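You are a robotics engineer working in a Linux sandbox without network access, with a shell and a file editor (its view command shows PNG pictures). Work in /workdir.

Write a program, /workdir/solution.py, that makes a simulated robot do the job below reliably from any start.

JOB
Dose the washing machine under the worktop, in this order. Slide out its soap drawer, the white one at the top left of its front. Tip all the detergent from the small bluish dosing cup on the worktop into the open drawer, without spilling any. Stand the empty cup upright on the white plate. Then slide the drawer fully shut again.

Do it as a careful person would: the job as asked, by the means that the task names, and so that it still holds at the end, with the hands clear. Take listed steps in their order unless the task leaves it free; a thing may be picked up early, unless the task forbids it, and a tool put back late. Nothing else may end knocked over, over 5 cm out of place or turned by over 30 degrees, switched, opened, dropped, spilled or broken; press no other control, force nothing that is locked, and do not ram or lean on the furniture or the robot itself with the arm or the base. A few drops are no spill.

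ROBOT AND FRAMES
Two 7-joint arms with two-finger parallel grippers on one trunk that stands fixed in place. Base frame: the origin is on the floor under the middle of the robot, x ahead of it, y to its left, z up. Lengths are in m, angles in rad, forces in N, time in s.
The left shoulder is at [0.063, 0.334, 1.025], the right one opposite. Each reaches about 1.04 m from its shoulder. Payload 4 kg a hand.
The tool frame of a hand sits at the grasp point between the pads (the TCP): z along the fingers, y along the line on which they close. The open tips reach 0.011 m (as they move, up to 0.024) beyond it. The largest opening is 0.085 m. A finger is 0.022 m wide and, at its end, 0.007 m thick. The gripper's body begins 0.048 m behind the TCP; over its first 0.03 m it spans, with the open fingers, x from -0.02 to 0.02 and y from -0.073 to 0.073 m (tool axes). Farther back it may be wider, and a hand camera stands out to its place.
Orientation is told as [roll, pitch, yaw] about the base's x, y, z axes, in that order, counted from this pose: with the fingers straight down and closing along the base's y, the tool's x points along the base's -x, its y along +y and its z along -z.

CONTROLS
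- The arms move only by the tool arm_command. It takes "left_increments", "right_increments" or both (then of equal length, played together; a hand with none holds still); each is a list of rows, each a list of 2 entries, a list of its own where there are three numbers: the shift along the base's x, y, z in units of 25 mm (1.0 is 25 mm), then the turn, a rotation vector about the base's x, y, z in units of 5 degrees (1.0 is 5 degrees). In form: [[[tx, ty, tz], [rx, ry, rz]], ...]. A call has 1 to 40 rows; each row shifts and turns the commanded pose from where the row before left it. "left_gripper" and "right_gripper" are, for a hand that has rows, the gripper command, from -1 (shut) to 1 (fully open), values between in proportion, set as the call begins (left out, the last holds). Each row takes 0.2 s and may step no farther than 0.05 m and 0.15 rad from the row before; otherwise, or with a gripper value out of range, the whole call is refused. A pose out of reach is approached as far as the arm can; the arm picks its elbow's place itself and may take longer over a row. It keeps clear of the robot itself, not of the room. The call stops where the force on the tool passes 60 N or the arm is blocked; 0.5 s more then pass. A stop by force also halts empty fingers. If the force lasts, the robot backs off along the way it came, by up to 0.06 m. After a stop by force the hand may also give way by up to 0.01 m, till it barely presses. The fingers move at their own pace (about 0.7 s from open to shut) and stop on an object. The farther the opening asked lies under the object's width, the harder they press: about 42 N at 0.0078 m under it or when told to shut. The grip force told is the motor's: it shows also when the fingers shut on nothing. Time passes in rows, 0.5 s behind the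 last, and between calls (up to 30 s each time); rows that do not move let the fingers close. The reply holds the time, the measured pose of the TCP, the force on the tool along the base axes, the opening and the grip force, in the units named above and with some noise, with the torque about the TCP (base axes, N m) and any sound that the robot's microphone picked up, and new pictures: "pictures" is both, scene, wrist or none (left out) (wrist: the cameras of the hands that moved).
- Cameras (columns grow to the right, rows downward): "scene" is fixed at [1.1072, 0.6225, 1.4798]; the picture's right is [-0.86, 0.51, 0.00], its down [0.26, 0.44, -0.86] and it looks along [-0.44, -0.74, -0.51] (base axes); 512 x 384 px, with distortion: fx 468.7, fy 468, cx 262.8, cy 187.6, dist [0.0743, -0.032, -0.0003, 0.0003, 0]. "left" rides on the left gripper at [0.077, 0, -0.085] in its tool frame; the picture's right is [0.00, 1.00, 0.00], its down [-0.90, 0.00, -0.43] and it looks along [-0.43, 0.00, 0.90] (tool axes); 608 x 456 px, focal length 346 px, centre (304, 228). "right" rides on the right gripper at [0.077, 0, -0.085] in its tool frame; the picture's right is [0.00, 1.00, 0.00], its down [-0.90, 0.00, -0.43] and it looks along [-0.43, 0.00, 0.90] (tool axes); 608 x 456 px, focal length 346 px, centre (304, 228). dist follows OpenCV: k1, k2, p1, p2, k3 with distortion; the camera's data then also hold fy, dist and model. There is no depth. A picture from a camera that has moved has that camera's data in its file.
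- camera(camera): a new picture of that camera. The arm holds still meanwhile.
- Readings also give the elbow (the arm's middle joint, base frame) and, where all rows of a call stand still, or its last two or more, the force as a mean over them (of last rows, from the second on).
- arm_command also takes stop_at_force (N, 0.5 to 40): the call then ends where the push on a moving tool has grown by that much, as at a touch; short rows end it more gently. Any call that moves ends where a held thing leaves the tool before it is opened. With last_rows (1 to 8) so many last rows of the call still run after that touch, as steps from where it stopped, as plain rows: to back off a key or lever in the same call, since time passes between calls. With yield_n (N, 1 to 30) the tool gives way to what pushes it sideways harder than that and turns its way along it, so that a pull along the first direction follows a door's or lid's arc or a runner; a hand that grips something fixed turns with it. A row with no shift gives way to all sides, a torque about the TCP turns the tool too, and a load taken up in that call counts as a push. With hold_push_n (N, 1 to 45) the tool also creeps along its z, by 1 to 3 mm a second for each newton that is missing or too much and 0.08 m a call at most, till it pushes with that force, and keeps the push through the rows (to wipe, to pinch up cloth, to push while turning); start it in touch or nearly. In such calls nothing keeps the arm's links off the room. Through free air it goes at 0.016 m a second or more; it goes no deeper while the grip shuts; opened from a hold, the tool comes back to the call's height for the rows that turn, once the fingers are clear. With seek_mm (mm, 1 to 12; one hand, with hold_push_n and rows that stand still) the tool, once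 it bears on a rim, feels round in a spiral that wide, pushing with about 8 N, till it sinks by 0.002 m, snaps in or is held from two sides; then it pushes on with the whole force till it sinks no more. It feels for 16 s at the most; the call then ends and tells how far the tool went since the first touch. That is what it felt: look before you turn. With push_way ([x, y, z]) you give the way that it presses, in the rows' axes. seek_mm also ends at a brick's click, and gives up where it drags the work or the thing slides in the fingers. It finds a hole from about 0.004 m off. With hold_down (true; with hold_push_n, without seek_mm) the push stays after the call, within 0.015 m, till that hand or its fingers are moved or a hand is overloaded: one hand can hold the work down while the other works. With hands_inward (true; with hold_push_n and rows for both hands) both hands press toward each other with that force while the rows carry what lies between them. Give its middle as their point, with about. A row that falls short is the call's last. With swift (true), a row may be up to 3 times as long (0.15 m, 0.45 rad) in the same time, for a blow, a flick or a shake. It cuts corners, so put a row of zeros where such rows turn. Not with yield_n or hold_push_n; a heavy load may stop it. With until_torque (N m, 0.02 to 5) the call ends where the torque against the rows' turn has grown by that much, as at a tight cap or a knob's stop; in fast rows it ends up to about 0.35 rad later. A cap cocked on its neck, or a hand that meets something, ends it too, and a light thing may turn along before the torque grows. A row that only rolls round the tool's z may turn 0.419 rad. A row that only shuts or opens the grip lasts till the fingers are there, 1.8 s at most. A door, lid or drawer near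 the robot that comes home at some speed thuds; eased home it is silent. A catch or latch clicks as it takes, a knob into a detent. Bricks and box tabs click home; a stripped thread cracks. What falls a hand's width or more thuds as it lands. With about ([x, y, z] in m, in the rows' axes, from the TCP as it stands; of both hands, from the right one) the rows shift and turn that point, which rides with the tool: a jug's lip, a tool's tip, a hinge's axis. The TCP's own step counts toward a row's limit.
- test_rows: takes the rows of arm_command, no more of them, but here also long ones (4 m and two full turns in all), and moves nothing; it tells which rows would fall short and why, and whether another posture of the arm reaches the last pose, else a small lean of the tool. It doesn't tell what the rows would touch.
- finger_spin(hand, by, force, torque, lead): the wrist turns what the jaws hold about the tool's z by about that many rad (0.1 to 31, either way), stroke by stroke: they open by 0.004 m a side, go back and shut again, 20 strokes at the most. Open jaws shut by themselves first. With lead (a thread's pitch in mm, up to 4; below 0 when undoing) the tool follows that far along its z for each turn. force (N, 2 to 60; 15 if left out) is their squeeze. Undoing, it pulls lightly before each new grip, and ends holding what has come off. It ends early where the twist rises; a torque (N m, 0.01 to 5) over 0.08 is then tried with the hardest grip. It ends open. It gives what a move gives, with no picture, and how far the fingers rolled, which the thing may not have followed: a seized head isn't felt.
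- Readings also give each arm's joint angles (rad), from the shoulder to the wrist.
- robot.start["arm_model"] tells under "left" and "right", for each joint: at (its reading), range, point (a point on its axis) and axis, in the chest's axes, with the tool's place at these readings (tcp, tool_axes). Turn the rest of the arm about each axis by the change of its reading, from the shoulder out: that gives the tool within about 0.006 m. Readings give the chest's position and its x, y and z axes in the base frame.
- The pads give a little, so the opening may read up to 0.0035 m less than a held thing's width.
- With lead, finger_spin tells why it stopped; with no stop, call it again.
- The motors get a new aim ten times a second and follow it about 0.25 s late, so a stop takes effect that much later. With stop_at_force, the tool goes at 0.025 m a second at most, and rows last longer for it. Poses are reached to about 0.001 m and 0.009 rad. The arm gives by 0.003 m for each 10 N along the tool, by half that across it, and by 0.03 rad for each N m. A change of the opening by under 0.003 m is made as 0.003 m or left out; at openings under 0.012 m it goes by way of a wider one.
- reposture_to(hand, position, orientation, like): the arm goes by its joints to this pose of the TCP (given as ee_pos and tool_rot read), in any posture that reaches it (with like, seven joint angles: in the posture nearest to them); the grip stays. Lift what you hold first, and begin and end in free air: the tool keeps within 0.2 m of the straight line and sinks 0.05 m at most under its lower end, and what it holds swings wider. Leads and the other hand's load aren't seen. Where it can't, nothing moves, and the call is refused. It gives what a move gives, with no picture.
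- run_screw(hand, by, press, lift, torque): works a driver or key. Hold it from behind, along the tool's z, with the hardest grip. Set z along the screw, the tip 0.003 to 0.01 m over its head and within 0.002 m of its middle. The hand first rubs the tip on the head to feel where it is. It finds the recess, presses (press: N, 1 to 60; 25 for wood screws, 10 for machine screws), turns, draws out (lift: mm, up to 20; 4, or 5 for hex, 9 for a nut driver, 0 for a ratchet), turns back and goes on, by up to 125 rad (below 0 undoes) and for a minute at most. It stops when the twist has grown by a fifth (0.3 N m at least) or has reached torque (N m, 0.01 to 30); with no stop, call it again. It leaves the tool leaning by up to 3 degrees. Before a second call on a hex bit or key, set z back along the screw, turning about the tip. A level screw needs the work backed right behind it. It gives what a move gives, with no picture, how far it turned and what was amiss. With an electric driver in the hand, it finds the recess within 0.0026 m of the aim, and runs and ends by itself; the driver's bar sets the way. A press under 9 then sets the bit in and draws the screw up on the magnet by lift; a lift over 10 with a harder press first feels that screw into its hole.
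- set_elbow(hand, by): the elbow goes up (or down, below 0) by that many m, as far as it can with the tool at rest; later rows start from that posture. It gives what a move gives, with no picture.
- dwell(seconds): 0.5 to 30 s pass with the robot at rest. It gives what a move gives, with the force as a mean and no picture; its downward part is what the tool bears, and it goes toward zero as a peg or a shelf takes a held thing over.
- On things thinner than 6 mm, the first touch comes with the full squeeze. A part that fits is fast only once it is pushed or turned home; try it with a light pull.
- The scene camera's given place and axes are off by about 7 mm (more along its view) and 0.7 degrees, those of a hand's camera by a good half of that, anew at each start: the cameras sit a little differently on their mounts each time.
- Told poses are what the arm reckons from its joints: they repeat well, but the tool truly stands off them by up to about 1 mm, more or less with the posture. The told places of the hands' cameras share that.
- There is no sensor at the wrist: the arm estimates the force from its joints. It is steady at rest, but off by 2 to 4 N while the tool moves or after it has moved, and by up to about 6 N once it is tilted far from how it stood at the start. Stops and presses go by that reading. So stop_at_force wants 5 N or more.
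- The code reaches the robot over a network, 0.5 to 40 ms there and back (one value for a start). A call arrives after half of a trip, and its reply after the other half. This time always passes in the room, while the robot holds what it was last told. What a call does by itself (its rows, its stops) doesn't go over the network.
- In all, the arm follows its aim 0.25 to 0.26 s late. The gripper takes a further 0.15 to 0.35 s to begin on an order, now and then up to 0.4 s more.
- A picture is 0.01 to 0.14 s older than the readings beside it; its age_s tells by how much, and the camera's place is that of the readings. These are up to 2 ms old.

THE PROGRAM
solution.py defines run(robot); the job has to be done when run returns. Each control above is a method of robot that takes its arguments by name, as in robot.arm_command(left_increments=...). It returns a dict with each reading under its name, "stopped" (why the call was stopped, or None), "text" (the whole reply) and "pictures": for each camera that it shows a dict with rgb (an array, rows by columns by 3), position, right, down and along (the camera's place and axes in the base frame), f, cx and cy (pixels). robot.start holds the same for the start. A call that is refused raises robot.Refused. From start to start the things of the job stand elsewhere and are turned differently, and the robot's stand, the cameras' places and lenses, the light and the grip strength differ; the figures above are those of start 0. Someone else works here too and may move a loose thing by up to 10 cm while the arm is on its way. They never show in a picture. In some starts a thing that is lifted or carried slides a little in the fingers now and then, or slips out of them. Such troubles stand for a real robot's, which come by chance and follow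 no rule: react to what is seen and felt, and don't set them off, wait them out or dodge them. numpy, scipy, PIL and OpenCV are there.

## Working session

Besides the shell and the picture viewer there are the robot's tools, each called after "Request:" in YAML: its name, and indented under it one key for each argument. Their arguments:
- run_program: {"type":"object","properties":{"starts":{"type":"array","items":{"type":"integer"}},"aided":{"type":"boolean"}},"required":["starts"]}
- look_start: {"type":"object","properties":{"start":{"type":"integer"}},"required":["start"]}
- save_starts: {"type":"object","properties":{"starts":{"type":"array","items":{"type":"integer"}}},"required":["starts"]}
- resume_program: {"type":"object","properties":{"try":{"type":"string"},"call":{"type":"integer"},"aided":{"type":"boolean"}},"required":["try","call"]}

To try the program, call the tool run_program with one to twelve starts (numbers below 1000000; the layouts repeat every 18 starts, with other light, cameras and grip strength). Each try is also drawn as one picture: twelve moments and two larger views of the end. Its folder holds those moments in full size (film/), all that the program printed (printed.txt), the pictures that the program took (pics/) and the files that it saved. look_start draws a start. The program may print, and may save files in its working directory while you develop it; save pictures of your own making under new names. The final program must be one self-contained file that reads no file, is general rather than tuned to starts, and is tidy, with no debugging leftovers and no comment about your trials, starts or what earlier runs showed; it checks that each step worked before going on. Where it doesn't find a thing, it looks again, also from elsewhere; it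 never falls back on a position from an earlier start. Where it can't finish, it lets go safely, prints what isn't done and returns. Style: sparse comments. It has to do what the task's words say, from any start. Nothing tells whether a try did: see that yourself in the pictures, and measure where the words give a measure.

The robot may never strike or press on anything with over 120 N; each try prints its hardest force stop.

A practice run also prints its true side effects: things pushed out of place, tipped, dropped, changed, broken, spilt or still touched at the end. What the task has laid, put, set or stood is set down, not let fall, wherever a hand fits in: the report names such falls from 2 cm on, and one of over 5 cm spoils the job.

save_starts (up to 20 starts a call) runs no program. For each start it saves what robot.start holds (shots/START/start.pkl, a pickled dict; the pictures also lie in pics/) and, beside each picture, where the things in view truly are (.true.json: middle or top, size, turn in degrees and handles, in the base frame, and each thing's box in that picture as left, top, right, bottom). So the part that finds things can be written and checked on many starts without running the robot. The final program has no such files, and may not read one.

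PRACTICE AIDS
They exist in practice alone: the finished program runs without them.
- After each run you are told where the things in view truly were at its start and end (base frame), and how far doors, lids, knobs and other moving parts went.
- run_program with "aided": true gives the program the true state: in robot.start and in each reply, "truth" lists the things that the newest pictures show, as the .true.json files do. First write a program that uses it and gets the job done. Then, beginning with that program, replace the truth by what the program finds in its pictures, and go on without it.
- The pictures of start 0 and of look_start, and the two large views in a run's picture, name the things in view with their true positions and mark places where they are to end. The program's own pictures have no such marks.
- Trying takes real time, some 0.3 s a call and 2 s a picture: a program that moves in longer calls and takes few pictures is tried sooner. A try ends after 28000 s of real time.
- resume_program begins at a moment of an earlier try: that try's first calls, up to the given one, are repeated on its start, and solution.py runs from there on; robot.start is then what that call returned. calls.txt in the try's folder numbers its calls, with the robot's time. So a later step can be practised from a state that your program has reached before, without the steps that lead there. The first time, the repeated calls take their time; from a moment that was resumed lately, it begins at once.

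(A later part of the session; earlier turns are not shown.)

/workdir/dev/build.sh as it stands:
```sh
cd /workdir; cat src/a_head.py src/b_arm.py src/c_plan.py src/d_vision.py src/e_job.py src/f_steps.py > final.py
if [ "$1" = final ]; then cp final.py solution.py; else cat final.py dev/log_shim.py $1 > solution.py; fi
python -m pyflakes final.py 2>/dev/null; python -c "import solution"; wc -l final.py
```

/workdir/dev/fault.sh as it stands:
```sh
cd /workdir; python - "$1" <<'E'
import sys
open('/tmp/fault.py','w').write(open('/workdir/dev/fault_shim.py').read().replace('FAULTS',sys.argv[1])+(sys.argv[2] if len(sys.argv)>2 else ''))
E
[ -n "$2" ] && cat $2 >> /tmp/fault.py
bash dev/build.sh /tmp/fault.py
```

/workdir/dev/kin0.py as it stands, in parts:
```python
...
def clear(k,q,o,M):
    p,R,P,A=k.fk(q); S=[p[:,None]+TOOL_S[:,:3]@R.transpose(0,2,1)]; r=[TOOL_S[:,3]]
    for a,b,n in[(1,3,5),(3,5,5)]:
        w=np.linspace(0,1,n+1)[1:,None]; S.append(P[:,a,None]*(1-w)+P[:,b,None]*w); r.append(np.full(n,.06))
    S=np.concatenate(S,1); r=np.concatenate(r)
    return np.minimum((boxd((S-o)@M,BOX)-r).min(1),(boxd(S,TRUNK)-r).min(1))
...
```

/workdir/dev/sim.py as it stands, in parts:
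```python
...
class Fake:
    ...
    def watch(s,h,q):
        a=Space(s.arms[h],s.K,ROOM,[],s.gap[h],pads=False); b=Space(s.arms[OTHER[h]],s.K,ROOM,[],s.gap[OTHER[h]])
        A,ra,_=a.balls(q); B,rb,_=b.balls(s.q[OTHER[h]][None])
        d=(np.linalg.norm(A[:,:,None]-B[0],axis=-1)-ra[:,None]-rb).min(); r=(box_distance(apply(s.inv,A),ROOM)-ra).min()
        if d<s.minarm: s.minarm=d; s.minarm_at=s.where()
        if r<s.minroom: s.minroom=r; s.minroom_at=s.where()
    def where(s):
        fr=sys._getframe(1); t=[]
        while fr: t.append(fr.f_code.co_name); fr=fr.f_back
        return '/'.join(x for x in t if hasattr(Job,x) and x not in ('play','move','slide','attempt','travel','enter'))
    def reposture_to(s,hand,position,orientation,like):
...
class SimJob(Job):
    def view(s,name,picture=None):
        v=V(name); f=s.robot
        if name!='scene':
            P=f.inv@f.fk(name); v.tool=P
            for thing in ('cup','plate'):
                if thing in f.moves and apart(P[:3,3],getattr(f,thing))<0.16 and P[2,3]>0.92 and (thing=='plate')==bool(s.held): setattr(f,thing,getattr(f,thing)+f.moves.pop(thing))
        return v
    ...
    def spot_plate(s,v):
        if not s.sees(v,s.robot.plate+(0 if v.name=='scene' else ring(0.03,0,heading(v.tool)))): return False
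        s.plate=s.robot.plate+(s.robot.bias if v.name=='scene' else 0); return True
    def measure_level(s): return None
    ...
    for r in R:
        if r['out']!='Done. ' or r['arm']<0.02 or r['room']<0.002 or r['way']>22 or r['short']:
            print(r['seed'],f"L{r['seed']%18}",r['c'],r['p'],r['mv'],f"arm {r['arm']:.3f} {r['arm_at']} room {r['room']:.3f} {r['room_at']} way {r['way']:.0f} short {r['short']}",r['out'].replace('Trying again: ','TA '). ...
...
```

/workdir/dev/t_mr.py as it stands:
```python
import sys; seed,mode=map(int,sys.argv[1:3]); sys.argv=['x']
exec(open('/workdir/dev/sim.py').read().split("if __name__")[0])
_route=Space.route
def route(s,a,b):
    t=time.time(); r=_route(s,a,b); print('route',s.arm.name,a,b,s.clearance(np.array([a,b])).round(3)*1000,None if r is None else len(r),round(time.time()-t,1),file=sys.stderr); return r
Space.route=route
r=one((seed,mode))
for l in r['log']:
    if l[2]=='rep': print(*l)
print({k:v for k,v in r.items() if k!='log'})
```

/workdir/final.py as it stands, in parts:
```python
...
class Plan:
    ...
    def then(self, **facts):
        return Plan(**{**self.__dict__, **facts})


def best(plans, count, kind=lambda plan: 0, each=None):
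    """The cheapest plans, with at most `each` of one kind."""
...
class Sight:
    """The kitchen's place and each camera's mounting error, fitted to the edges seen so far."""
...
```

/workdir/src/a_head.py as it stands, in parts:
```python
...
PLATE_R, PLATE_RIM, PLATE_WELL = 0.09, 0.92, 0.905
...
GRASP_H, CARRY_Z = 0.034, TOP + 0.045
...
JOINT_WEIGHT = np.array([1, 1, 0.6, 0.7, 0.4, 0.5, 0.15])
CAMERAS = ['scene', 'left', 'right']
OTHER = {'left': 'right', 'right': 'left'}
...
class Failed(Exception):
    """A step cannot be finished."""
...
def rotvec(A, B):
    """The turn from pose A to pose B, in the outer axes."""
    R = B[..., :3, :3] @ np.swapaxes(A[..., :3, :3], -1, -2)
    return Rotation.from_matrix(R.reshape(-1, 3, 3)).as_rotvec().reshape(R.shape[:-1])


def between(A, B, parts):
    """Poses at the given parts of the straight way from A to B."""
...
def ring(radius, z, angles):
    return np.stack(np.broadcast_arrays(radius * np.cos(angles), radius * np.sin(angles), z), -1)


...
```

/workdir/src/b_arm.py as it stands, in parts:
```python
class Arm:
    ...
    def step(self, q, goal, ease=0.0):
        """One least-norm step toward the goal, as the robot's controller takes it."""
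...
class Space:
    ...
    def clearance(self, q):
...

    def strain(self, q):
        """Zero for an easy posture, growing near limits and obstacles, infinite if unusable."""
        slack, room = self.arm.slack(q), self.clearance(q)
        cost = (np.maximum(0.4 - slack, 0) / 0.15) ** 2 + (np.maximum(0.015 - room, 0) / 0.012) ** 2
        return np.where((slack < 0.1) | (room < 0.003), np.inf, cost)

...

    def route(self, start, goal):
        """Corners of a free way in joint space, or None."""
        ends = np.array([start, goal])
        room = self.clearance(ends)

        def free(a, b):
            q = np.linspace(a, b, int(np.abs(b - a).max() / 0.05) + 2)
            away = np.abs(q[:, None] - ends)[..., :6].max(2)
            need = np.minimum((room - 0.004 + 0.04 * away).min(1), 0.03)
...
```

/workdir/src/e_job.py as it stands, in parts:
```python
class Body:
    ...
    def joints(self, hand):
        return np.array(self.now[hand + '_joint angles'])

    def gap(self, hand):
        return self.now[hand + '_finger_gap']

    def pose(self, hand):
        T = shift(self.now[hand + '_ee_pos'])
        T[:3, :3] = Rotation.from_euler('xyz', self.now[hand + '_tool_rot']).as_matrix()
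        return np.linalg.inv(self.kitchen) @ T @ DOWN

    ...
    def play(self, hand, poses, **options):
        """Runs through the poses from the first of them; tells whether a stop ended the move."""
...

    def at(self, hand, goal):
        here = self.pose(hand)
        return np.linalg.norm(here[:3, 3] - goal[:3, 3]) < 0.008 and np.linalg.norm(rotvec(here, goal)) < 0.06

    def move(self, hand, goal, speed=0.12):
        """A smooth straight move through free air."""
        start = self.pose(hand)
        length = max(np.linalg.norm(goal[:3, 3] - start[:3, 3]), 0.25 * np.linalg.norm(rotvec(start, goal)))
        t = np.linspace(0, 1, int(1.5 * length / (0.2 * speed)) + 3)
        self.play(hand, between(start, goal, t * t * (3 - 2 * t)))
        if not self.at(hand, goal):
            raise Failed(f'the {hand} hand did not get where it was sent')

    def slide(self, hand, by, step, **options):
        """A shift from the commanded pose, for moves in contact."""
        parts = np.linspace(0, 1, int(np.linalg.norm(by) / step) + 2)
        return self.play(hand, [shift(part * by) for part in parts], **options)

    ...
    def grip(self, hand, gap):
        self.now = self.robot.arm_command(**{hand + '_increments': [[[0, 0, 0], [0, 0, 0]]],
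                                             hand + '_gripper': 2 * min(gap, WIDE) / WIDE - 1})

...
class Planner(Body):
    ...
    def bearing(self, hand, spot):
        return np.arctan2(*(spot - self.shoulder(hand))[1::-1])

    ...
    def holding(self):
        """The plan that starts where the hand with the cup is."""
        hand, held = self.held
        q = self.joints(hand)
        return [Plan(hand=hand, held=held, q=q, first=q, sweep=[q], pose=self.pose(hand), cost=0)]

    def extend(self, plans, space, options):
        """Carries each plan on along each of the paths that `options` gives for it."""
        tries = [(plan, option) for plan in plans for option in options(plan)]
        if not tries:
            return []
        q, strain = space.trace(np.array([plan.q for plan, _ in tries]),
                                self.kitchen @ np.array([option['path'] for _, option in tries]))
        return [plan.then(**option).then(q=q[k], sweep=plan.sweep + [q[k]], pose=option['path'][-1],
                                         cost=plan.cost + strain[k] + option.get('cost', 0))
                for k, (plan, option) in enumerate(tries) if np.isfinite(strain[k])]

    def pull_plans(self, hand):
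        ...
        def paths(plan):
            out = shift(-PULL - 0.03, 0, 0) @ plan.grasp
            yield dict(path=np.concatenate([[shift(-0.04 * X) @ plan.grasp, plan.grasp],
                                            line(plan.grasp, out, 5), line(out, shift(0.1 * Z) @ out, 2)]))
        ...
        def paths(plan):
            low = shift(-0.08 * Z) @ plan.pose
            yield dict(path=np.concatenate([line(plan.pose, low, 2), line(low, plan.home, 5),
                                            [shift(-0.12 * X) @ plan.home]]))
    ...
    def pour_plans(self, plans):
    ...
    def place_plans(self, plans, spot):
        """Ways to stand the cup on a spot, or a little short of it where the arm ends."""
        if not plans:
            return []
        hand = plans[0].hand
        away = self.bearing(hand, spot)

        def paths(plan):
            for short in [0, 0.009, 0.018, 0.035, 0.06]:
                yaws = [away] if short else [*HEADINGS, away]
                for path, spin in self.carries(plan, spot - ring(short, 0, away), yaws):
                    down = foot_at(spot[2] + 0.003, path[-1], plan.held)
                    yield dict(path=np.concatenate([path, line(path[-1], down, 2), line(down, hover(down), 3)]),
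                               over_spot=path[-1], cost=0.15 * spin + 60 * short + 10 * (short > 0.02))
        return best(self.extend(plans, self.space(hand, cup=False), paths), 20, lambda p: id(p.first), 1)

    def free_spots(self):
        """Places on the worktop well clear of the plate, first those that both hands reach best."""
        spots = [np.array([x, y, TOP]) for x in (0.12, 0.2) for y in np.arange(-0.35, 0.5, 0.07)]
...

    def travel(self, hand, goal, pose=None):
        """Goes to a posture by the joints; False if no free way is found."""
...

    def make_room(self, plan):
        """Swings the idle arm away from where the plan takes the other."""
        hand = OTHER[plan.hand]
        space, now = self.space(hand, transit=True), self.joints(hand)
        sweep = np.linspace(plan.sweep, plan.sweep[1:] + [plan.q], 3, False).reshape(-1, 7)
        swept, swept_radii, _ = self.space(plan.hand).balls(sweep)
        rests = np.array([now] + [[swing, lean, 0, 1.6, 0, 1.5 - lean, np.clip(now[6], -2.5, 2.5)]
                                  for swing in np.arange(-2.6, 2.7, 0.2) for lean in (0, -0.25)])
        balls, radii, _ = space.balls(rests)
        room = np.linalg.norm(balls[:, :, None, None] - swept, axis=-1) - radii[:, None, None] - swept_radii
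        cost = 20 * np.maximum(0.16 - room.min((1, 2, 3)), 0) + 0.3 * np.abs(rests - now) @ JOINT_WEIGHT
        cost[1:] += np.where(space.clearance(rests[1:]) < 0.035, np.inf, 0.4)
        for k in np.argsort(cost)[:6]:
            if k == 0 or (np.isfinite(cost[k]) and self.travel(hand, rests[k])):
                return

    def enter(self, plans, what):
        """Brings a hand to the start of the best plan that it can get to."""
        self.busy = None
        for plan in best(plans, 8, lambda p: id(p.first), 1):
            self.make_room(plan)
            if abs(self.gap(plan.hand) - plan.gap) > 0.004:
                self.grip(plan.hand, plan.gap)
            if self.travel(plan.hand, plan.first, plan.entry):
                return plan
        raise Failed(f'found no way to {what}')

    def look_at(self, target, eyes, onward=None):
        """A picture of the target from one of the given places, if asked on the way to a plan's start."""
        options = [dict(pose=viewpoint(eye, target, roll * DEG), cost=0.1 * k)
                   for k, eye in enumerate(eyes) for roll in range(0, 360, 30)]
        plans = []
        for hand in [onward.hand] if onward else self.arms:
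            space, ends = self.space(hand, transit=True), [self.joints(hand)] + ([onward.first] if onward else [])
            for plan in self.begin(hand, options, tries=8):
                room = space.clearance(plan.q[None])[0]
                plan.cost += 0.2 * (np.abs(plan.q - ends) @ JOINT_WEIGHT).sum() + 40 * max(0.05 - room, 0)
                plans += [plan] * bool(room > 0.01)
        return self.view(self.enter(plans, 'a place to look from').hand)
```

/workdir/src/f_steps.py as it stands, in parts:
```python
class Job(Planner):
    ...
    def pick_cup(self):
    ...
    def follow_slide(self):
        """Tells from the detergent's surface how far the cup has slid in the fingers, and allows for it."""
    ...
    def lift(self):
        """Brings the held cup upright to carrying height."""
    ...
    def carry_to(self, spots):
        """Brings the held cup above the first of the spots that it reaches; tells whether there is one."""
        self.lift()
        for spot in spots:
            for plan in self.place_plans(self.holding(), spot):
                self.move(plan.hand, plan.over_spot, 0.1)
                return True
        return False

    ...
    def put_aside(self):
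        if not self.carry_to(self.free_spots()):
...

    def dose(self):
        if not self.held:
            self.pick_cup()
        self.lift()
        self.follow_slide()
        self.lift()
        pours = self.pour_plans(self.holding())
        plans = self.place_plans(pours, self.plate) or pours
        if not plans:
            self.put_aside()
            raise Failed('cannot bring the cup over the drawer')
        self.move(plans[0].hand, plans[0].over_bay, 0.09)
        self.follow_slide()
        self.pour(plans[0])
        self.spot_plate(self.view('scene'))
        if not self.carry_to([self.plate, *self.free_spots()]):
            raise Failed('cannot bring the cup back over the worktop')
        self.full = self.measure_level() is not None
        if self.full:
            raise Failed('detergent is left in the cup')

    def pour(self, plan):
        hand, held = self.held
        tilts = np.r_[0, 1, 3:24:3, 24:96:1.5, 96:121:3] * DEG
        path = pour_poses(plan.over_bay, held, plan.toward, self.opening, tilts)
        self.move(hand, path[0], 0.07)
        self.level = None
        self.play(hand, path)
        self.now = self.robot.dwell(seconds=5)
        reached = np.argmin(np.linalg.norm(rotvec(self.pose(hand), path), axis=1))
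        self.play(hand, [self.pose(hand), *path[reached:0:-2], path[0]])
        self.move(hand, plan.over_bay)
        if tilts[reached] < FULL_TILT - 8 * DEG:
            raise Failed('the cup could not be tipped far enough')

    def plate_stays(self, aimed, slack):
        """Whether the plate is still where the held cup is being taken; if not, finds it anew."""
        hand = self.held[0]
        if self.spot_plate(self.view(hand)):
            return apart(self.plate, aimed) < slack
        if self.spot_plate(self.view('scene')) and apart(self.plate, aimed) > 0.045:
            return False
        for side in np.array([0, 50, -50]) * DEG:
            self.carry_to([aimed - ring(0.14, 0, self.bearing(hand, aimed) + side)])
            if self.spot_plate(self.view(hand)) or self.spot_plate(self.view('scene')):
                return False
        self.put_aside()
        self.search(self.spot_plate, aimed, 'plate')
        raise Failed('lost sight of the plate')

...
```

```bash
cd /workdir && mkdir -p old/src_v2 && cp src/*.py old/src_v2/ && python - <<'E'
import re
def sub(f,a,b):
    s=open(f).read(); assert s.count(a)==1,(f,a,s.count(a)); open(f,'w').write(s.replace(a,b))
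f='src/b_arm.py'
s=open(f).read()
i=s.index('    def strain(self, q):'); j=s.index('    def route(self')
s=s[:i]+'''    def strain(self, q, least_slack=0.1, least_room=0.003):
        """Zero for an easy posture, growing near limits and obstacles, infinite if unusable."""
        slack, room = self.arm.slack(q), self.clearance(q)
        cost = (np.maximum(0.4 - slack, 0) / 0.15) ** 2 + (np.maximum(0.015 - room, 0) / 0.012) ** 2
        return np.where((slack < least_slack) | (room < least_room), np.inf, cost)

    def trace(self, q, paths):
        """Follows one path of poses from each posture; gives the postures on the way and the worst strain."""
        q, worst, trail = q.copy(), np.zeros(len(q)), []
        least = np.minimum([self.arm.slack(q) - 0.02, self.clearance(q) - 0.002], [[0.1], [0.003]])
        for poses in paths.swapaxes(0, 1):
            live = np.flatnonzero(np.isfinite(worst))
            if len(live):
                new = q[live]
                for _ in range(3):
                    new, miss = self.arm.step(new, poses[live], 0.1)
                swing = np.abs(new - q[live]).max(1)
                cost = self.strain(new, *least[:, live]) + (np.maximum(swing - 0.3, 0) / 0.15) ** 2
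                worst[live] = np.where(miss < 0.002, np.maximum(worst[live], cost), np.inf)
                q[live] = new
            trail.append(q.copy())
        return np.stack(trail, 1), worst

'''+s[j:]
open(f,'w').write(s)

f='src/e_job.py'
sub(f,'''        q, strain = space.trace(np.array([plan.q for plan, _ in tries]),
                                self.kitchen @ np.array([option['path'] for _, option in tries]))
        return [plan.then(**option).then(q=q[k], sweep=plan.sweep + [q[k]], pose=option['path'][-1],
                                         cost=plan.cost + strain[k] + option.get('cost', 0))
                for k, (plan, option) in enumerate(tries) if np.isfinite(strain[k])]
''','''        trails, strains = space.trace(np.array([plan.q for plan, _ in tries]),
                                      self.kitchen @ np.array([option['path'] for _, option in tries]))
        return [plan.then(**option).then(q=trail[-1], sweep=[*plan.sweep, *trail[::-2]], pose=option['path'][-1],
                                         cost=plan.cost + strain + option.get('cost', 0))
                for (plan, option), trail, strain in zip(tries, trails, strains) if np.isfinite(strain)]
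''')
sub(f,'''        self.play(hand, between(start, goal, t * t * (3 - 2 * t)))
        if not self.at(hand, goal):
''','''        if not self.play(hand, between(start, goal, t * t * (3 - 2 * t))) and self.at(hand, goal, 3):
            if not self.at(hand, goal):
                self.play(hand, between(self.pose(hand), goal, np.linspace(0, 1, 5)))
        if not self.at(hand, goal):
''')
sub(f,'''    def at(self, hand, goal):
        here = self.pose(hand)
        return np.linalg.norm(here[:3, 3] - goal[:3, 3]) < 0.008 and np.linalg.norm(rotvec(here, goal)) < 0.06
''','''    def miss(self, hand, goal):
        """How far the hand is off a pose, with a turn counted as a length."""
        here = self.pose(hand)
        return max(np.linalg.norm(here[:3, 3] - goal[:3, 3]), 0.13 * np.linalg.norm(rotvec(here, goal)))
''')
sub(f,'''        if not self.play(hand, between(start, goal, t * t * (3 - 2 * t))) and self.at(hand, goal, 3):
            if not self.at(hand, goal):
                self.play(hand, between(self.pose(hand), goal, np.linspace(0, 1, 5)))
        if not self.at(hand, goal):
''','''        stopped = self.play(hand, between(start, goal, t * t * (3 - 2 * t)))
        if not stopped and 0.005 < self.miss(hand, goal) < 0.025:
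            self.play(hand, between(self.pose(hand), goal, np.linspace(0, 1, 5)))
        if self.miss(hand, goal) > 0.008:
''')
sub(f,'''int(np.linalg.norm(by) / step) + 2)
''','''min(int(np.linalg.norm(by) / step) + 2, 41))
''')
sub(f,'''        return best(self.extend(plans, self.space(hand, cup=False), paths), 20, lambda p: id(p.first), 1)
''','''        return best(self.extend(plans, self.space(hand, cup=False), paths), 60, lambda p: id(p.first), 4)
''')
s=open(f).read()
i=s.index('    def make_room(self, plan):'); j=s.index('    def look_at(self')
s=s[:i]+'''    def make_room(self, plan):
        """Swings the idle arm away from where the plan takes the other; tells whether it is clear."""
        hand = OTHER[plan.hand]
        space, now = self.space(hand, transit=True), self.joints(hand)
        rests = np.array([[swing, lean, 0, bend, 0, wrist, np.clip(now[6], -2.5, 2.5)]
                          for swing in np.arange(-2.2, 2.3, 0.2) for lean, bend, wrist in RESTS])
        rests = np.vstack([now, rests[space.clearance(rests) > 0.035]])
        balls, radii, _ = space.balls(rests)
        swept, swept_radii, _ = self.space(plan.hand).balls(np.array(plan.sweep))
        room = np.array([(np.linalg.norm(b[:, None, None] - swept, axis=-1) - radii[:, None, None] - swept_radii).min()
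                         for b in balls])
        cost = 20 * np.maximum(0.12 - room, 0) + 3 * np.maximum(0.35 - room, 0)
        cost[1:] += 0.4 + 0.3 * np.abs(rests[1:] - now) @ JOINT_WEIGHT
        order = [k for k in np.argsort(cost) if room[k] > 0.01 and (k == 0 or cost[k] < cost[0])]
        return any(k == 0 or self.travel(hand, rests[k]) for k in order[:4]) or room[0] > 0.01

    def enter(self, plans, what):
        """Brings a hand to the start of the best plan that it can get to."""
        self.busy = None
        for plan in best(best(plans, 99, lambda p: id(p.first), 1), 12, lambda p: p.hand, 6):
            if self.make_room(plan):
                if abs(self.gap(plan.hand) - plan.gap) > 0.004:
                    self.grip(plan.hand, plan.gap)
                if self.travel(plan.hand, plan.first, plan.entry):
                    return plan
        raise Failed(f'found no way to {what}')

'''+s[j:]
open(f,'w').write(s)

sub('src/a_head.py',"""CAMERAS =""","""RESTS = [(0, 1.6, 1.5), (-0.25, 1.6, 1.75), (-0.4, 1.9, 1.0), (-0.6, 1.6, 1.6)]  # lean, elbow, wrist
CAMERAS =""")

f='src/f_steps.py'
sub(f,"        if not self.at(hand, goal):\n","        if self.miss(hand, goal) > 0.005:\n")
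sub(f,'''            for plan in self.place_plans(self.holding(), spot):
''','''            for plan in filter(self.make_room, self.place_plans(self.holding(), spot)):
''')
s=open(f).read()
i=s.index('    def dose(self):'); j=s.index('    def pour(self')
s=s[:i]+'''    def dose(self):
        if self.full:
            self.pour(self.carry_to_drawer())
            self.full = False
        if self.held:
            self.spot_plate(self.view('scene'))
            if not self.carry_to([self.plate, *self.free_spots()]):
                raise Failed('cannot bring the cup back over the worktop')
            self.full = self.measure_level() is not None
        if self.full:
            raise Failed('detergent is left in the cup')

    def carry_to_drawer(self):
        if not self.held:
            self.pick_cup()
        self.lift()
        self.follow_slide()
        self.lift()
        pours = self.pour_plans(self.holding())
        for plan in filter(self.make_room, self.place_plans(pours, self.plate) + pours):
            self.move(plan.hand, plan.over_bay, 0.09)
            self.follow_slide()
            return plan
        self.put_aside()
        raise Failed('cannot bring the cup over the drawer')

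'''+s[j:]
open(f,'w').write(s)
sub(f,"self.carry_to([aimed - ring(0.14, 0, self.bearing(hand, aimed) + side)])","self.carry_to([aimed + ring(-0.14, CARRY_Z - PLATE_WELL, self.bearing(hand, aimed) + side)])")
E
bash dev/build.sh && python dev/t_mr.py 1 0 && python dev/sim.py 0 0 18
```

```text
1293 final.py
make_room/survey left rep [ 0.6  -0.24 -0.01  1.5   0.    1.62  2.52]
make_room/survey left rep [ 0.6 -0.6  0.   1.6 -0.   1.6  2.5]
look_at/survey right rep [ 0.09  0.19 -0.76  1.18  0.43  1.63  2.05]
look_at/survey right rep [ 0.58  0.19 -0.65  1.03  0.71  1.58  1.41]
look_at/survey right rep [ 0.67  0.55 -0.58  1.07  0.82  1.54  1.21]
look_at/survey right rep [ 0.76  0.91 -0.5   1.11  0.92  1.49  1.02]
make_room/open_drawer left rep [ 0.4 -0.6  0.   1.6  0.   1.6  2.5]
open_drawer right rep [ 0.93  1.11 -0.22  1.15  1.12  1.4   0.05]
open_drawer right rep [ 1.11  1.32  0.05  1.19  1.31  1.3  -0.91]
make_room/pick_cup/carry_to_drawer/dose right rep [ 1.03  0.92 -0.09  1.22  0.96  1.66 -0.63]
make_room/pick_cup/carry_to_drawer/dose right rep [ 0.78  0.57 -0.15  1.48  0.72  1.74 -0.54]
make_room/pick_cup/carry_to_drawer/dose right rep [ 0.79 -0.02 -0.08  1.54  0.36  1.67 -0.63]
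make_room/pick_cup/carry_to_drawer/dose right rep [ 0.8  -0.6   0.    1.6   0.    1.6  -0.71]
pick_cup/carry_to_drawer/dose left rep [ 0.39 -0.29 -0.14  1.68 -0.06  1.05  2.  ]
pick_cup/carry_to_drawer/dose left rep [ 0.37  0.02 -0.28  1.77 -0.13  0.51  1.5 ]
pick_cup/carry_to_drawer/dose left rep [ 0.36  0.33 -0.41  1.85 -0.19 -0.04  1.  ]
pick_cup/carry_to_drawer/dose left rep [ 0.35  0.64 -0.55  1.94 -0.25 -0.59  0.5 ]
make_room/shut_drawer left rep [ 0.33  0.42 -0.28  1.22  0.2   0.57  0.06]
make_room/shut_drawer left rep [ 0.27 -0.09 -0.14  1.41  0.1   1.09  0.06]
make_room/shut_drawer left rep [ 0.2  -0.6   0.    1.6   0.    1.6   0.06]
shut_drawer right rep [ 0.89 -0.03  0.09  1.44  0.55  1.51 -0.23]
shut_drawer right rep [0.99 0.54 0.19 1.27 1.1  1.43 0.25]
shut_drawer right rep [1.08 1.12 0.28 1.11 1.65 1.34 0.73]
shut_drawer right rep [ 1.25  1.22 -0.11  1.08  1.35  1.57  0.82]
{'seed': 1, 'out': 'Done. ', 'arm': 0.08774202929903686, 'arm_at': 'make_room/pick_cup/carry_to_drawer/dose', 'room': -0.03443973084964654, 'room_at': 'look_at/survey', 'rep': 24, 'way': 20.427125572696838, 'short': 0, 't': 10.14211368560791, 'off': 2.0931350204932656e-13, 'c': array([ 0.12, -0.17]), 'p': array([ 0.33, -0.06]), 'mv': {}}
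0 L0 [0.26 0.06] [0.22 0.27] {} arm 0.078 look_at/survey/__init__/__init__ room -0.019 look_at/survey/__init__/__init__ way 27 short 0 OK
1 L1 [ 0.12 -0.17] [ 0.33 -0.06] {} arm 0.088 make_room/pick_cup/carry_to_drawer/dose/__init__/__init__ room -0.034 look_at/survey/__init__/__init__ way 20 short 0 OK
7 L7 [ 0.21 -0.24] [0.21 0.14] {} arm 0.057 look_at/survey/__init__/__init__ room -0.024 look_at/survey/__init__/__init__ way 22 short 0 OK
done 18 / 18 clean 18 way 17.2 rep 17.8 time 10.6 max 16.543195724487305route left [ 0.6   0.11 -0.01  1.4   0.    1.63  2.53] [ 0.6 -0.6  0.   1.6  0.   1.6  2.5] [167. 145.] 1 0.0
route right [-0.41  0.18 -0.88  1.33  0.14  1.69  2.69] [ 0.76  0.91 -0.5   1.11  0.92  1.49  1.02] [-23.  49.] 2 0.1
route left [ 0.6 -0.6  0.   1.6 -0.   1.6  2.5] [ 0.4 -0.6  0.   1.6  0.   1.6  2.5] [93. 86.] 1 0.0
route right [ 0.76  0.91 -0.5   1.11  0.92  1.49  1.02] [ 1.11  1.32  0.05  1.19  1.31  1.3  -0.91] [48. 49.] 1 0.0
route right [ 1.28  1.27 -0.02  0.97  1.19  1.57 -0.71] [ 0.8  -0.6   0.    1.6   0.    1.6  -0.71] [28. 39.] 2 0.1
route left [ 0.4 -0.6  0.   1.6  0.   1.6  2.5] [ 0.35  0.64 -0.55  1.94 -0.25 -0.59  0.5 ] [145.  38.] 1 0.0
route left [ 0.4   0.93 -0.42  1.03  0.29  0.06  0.06] [ 0.2  -0.6   0.    1.6   0.    1.6   0.06] [ 86. 174.] 1 0.0
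route right [ 0.8  -0.6   0.    1.6   0.    1.6  -0.71] [ 1.25  1.22 -0.11  1.08  1.35  1.57  0.82] [39. 27.] 2 0.0
```

```bash
cd /workdir && ls shots/1 shots/1/pics | head -20; python - <<'E'
from PIL import Image
import glob
ims=[Image.open(sorted(glob.glob(f'/workdir/shots/{k}/pics/*scene*.png'))[0]).convert('RGB') for k in (1,5,6,13,7,17)]
W=Image.new('RGB',(512*3,384*2))
for i,m in enumerate(ims): W.paste(m,(512*(i%3),384*(i//3)))
W.save('/workdir/view/behind.png')
E
```

```text
shots/1:
pics
start.pkl

shots/1/pics:
000_left.json
000_left.png
000_left.true.json
000_right.json
000_right.png
000_right.true.json
000_scene.json
000_scene.png
000_scene.true.json
```

View /workdir/view/behind.png

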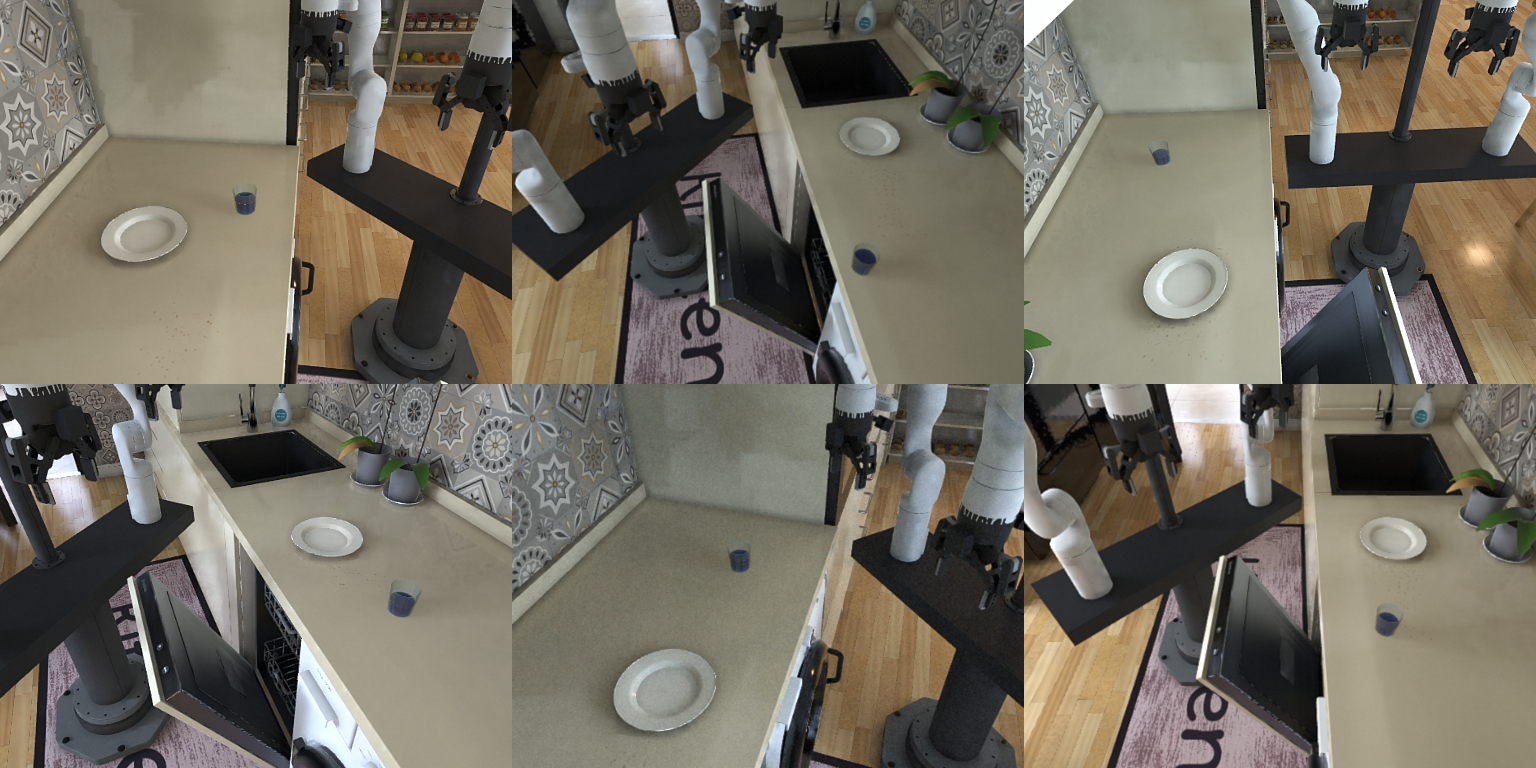

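```bash
cd /workdir && python - <<'E'
s=open('dev/sim.py').read()
s=s.replace("if r<s.minroom: s.minroom=r","if r<s.minroom and s.nrep>5: s.minroom=r").replace("'travel','enter'))","'travel','enter','__init__'))").replace("r['way']>22","r['way']>32")
open('dev/sim.py','w').write(s)
E
(time python dev/sim.py 1 0 90) 2>&1 | cut -c1-330
```

```text
18 L0 [0.3  0.09] [0.13 0.23] {} arm 0.011 shut_drawer room 0.018 take_cup/pick_cup/carry_to_drawer/dose way 18 short 0 OK
22 L4 [ 0.26 -0.25] [0.22 0.17] {} arm 0.085 make_room/pick_cup/carry_to_drawer/dose room 0.018 take_cup/pick_cup/carry_to_drawer/dose way 34 short 0 OK
done 90 / 90 clean 90 way 17.7 rep 18.9 time 10.4 max 24.56669044494629

real	7m51.564s
user	15m17.266s
sys	0m8.384s
```

```bash
cd /workdir && (time python dev/sim.py 2 0 72) 2>&1 | cut -c1-400
```

```text
9 L9 [ 0.29 -0.04] [0.23 0.44] {'plate': array([ 0.07, -0.04])} arm 0.091 make_room/pick_cup/stand_cup room 0.016 grip/let_go/put_aside/stand_cup way 27 short 0 TA cannot reach the middle of the plate. OK
16 L16 [ 0.08 -0.3 ] [ 0.1  -0.06] {'plate': array([0.08, 0.01])} arm 0.030 withdraw room 0.016 touch/feel_down/put_aside/stand_cup way 21 short 0 TA cannot reach the middle of the plate. OK
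18 L0 [0.26 0.06] [0.22 0.27] {'plate': array([-0.09, -0.04])} arm 0.011 shut_drawer room 0.018 take_cup/pick_cup/carry_to_drawer/dose way 16 short 0 OK
62 L8 [ 0.04 -0.25] [0.19 0.18] {'plate': array([ 0.07, -0.04])} arm 0.054 look_at/survey room 0.016 grip/let_go/put_aside/stand_cup way 29 short 0 TA cannot reach the middle of the plate. OK
done 72 / 72 clean 69 way 18.4 rep 19.4 time 10.6 max 23.69006085395813

real	6m24.667s
user	12m30.469s
sys	0m6.776s
```

```bash
cd /workdir && cat > /tmp/extra.py <<'E'

_gk = guess_kitchen; _cnt = dict(g=0, a=0)
def guess_kitchen(views):
    p, e = _gk(views); _cnt['g'] += 1
    return (p, 0) if _cnt['g'] <= 2 else (p, e)
_add = Sight.add
def _a(s, views, reaches):
    r = _add(s, views, reaches); _cnt['a'] += 1
    return 0 if _cnt['a'] == 1 else r
Sight.add = _a
E
bash dev/fault.sh "1:dict(cup=(0.07,0.06,0),plate=(-0.06,0.07,1),left=1), 0:dict(plate_late=(0.05,0.05,1),cup=(0.09,-0.04,5)), 6:dict(cup=(-0.03,0.095,4),plate=(0.02,0.095,9)), 13:dict(cup=(0.1,0.0,5),plate=(-0.07,-0.07,9))" /tmp/extra.py
```

```text
1293 final.py
```

Request:
run_program:
  starts: [1,0,6,13]

```text
start 1: the program ran to its end; ended at 23 s after 13 calls; force stops 0; side effects: none; picture: runs/014_start1/film.png
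truly, at the start (base frame, m): washing machine soap drawer middle [0.723, -0.082, 0.77], slid to 0.0 (shut 0.0, open 0.2); detergent dosing cup middle [0.617, -0.215, 0.93], turned -67.0 degrees; white side plate middle [0.844, -0.276, 0.91], turned -4.0 degrees; washing machine power button middle [0.43, -0.257, 0.76], slid to -0.0 (shut 0.0, open 0.002); washing machine program dial middle [0.532, -0.143, 0.776], turned to -0.0 degrees (shut 0.0, open 315.0); washing machine start button middle [0.356, -0.331, 0.76], slid to -0.0 (shut 0.0, open 0.002)
truly, at the end (base frame, m): washing machine soap drawer middle [0.723, -0.082, 0.77], slid to 0.0 (shut 0.0, open 0.2); detergent dosing cup middle [0.617, -0.215, 0.93], turned -67.0 degrees; white side plate middle [0.844, -0.276, 0.91], turned -4.0 degrees
truly, parts that move: washing machine soap drawer slides from 0 (shut) to 200 (open) mm: 0 at the start, 0 to 0 on the way, 0 at the end; washing machine power button slides from 0 (shut) to 2 (open) mm: -0 at the start, -0 to -0 on the way, -0 at the end; washing machine program dial turns from 0 (shut) to 315 (open) degrees: -0 at the start, -0 to -0 on the way, -0 at the end; washing machine start button slides from 0 (shut) to 2 (open) mm: -0 at the start, -0 to -0 on the way, -0 at the end
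Stopped: the right hand did not get where it was sent. Not done: open the drawer, pour the detergent, stand the cup on the plate, shut the drawer.

start 0: the program ran to its end; ended at 22 s after 13 calls; force stops 0; side effects: oven door is still touched; picture: runs/014_start0/film.png
truly, at the start (base frame, m): washing machine soap drawer middle [0.687, -0.117, 0.77], slid to 0.0 (shut 0.0, open 0.2); detergent dosing cup middle [0.841, -0.177, 0.93], turned -151.0 degrees; white side plate middle [0.968, -0.006, 0.91], turned -37.0 degrees; washing machine program dial middle [0.497, -0.179, 0.776], turned to -0.0 degrees (shut 0.0, open 315.0); washing machine power button middle [0.395, -0.292, 0.76], slid to -0.0 (shut 0.0, open 0.002); washing machine start button middle [0.32, -0.366, 0.76], slid to -0.0 (shut 0.0, open 0.002)
truly, at the end (base frame, m): washing machine soap drawer middle [0.687, -0.117, 0.77], slid to 0.0 (shut 0.0, open 0.2); detergent dosing cup middle [0.841, -0.177, 0.93], turned -151.0 degrees; white side plate middle [0.968, -0.006, 0.91], turned -37.0 degrees; washing machine program dial middle [0.497, -0.179, 0.776], turned to -0.0 degrees (shut 0.0, open 315.0)
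truly, parts that move: washing machine soap drawer slides from 0 (shut) to 200 (open) mm: 0 at the start, 0 to 0 on the way, 0 at the end; washing machine program dial turns from 0 (shut) to 315 (open) degrees: -0 at the start, -0 to -0 on the way, -0 at the end; washing machine power button slides from 0 (shut) to 2 (open) mm: -0 at the start, -0 to -0 on the way, -0 at the end; washing machine start button slides from 0 (shut) to 2 (open) mm: -0 at the start, -0 to -0 on the way, -0 at the end
Stopped: the right hand did not get where it was sent. Not done: open the drawer, pour the detergent, stand the cup on the plate, shut the drawer.

start 6: the program ran to its end; ended at 13 s after 7 calls; force stops 0; side effects: none; picture: runs/014_start6/film.png
truly, at the start (base frame, m): washing machine soap drawer middle [0.453, -0.619, 0.77], slid to 0.0 (shut 0.0, open 0.2); detergent dosing cup middle [0.25, -0.855, 0.93], turned -173.0 degrees; white side plate middle [0.703, -0.721, 0.91], turned -141.0 degrees
truly, at the end (base frame, m): washing machine soap drawer middle [0.453, -0.619, 0.77], slid to 0.0 (shut 0.0, open 0.2); detergent dosing cup middle [0.25, -0.855, 0.93], turned -173.0 degrees; white side plate middle [0.703, -0.721, 0.91], turned -141.0 degrees
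truly, parts that move: washing machine soap drawer slides from 0 (shut) to 200 (open) mm: 0 at the start, 0 to 0 on the way, 0 at the end
Stopped: the right hand did not get where it was sent. Not done: open the drawer, pour the detergent, stand the cup on the plate, shut the drawer.

start 13: the program ran to its end; ended at 197 s after 92 calls; force stops 0; side effects: none; picture: runs/014_start13/film.png
truly, at the start (base frame, m): washing machine soap drawer middle [0.895, -0.091, 0.77], slid to 0.0 (shut 0.0, open 0.2); detergent dosing cup middle [0.938, 0.01, 0.93], turned -37.0 degrees; white side plate middle [0.733, 0.199, 0.91], turned 55.0 degrees; dishwasher programme key middle [0.451, -0.164, 0.75], slid to -0.0 (shut 0.0, open 0.003); dishwasher start key middle [0.5, -0.213, 0.75], slid to -0.0 (shut 0.0, open 0.003)
truly, at the end (base frame, m): washing machine soap drawer middle [0.895, -0.091, 0.77], slid to -0.0 (shut 0.0, open 0.2); detergent dosing cup middle [0.73, 0.195, 0.935], turned -37.0 degrees; white side plate middle [0.733, 0.199, 0.91], turned 55.0 degrees; washing machine program dial middle [0.956, -0.281, 0.776], turned to -0.0 degrees (shut 0.0, open 315.0); dishwasher start key middle [0.5, -0.213, 0.75], slid to -0.0 (shut 0.0, open 0.003); dishwasher programme key middle [0.451, -0.164, 0.75], slid to -0.0 (shut 0.0, open 0.003); washing machine door middle [0.967, -0.281, 0.442], turned to 0.0 degrees (shut 0.0, open 130.0)
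truly, parts that move: washing machine soap drawer slides from 0 (shut) to 200 (open) mm: 0 at the start, 0 to 180.1 on the way, -0 at the end; dishwasher programme key slides from 0 (shut) to 3 (open) mm: -0 at the start, -0 to -0 on the way, -0 at the end; dishwasher start key slides from 0 (shut) to 3 (open) mm: -0 at the start, -0 to -0 on the way, -0 at the end; washing machine program dial turns from 0 (shut) to 315 (open) degrees: -0 at the start, -0 to -0 on the way, -0 at the end; washing machine power button slides from 0 (shut) to 2 (open) mm: -0 at the start, -0 to -0 on the way, -0 at the end; washing machine door turns from 0 (shut) to 130 (open) degrees: 0 at the start, 0 to 0 on the way, 0 at the end; dishwasher upper rack slides from 0 (shut) to 380 (open) mm: 0 at the start, 0 to 0 on the way, 0 at the end
FAULT cup (0.1, 0.0, 5)
FAULT plate (-0.07, -0.07, 9)
Done.
```

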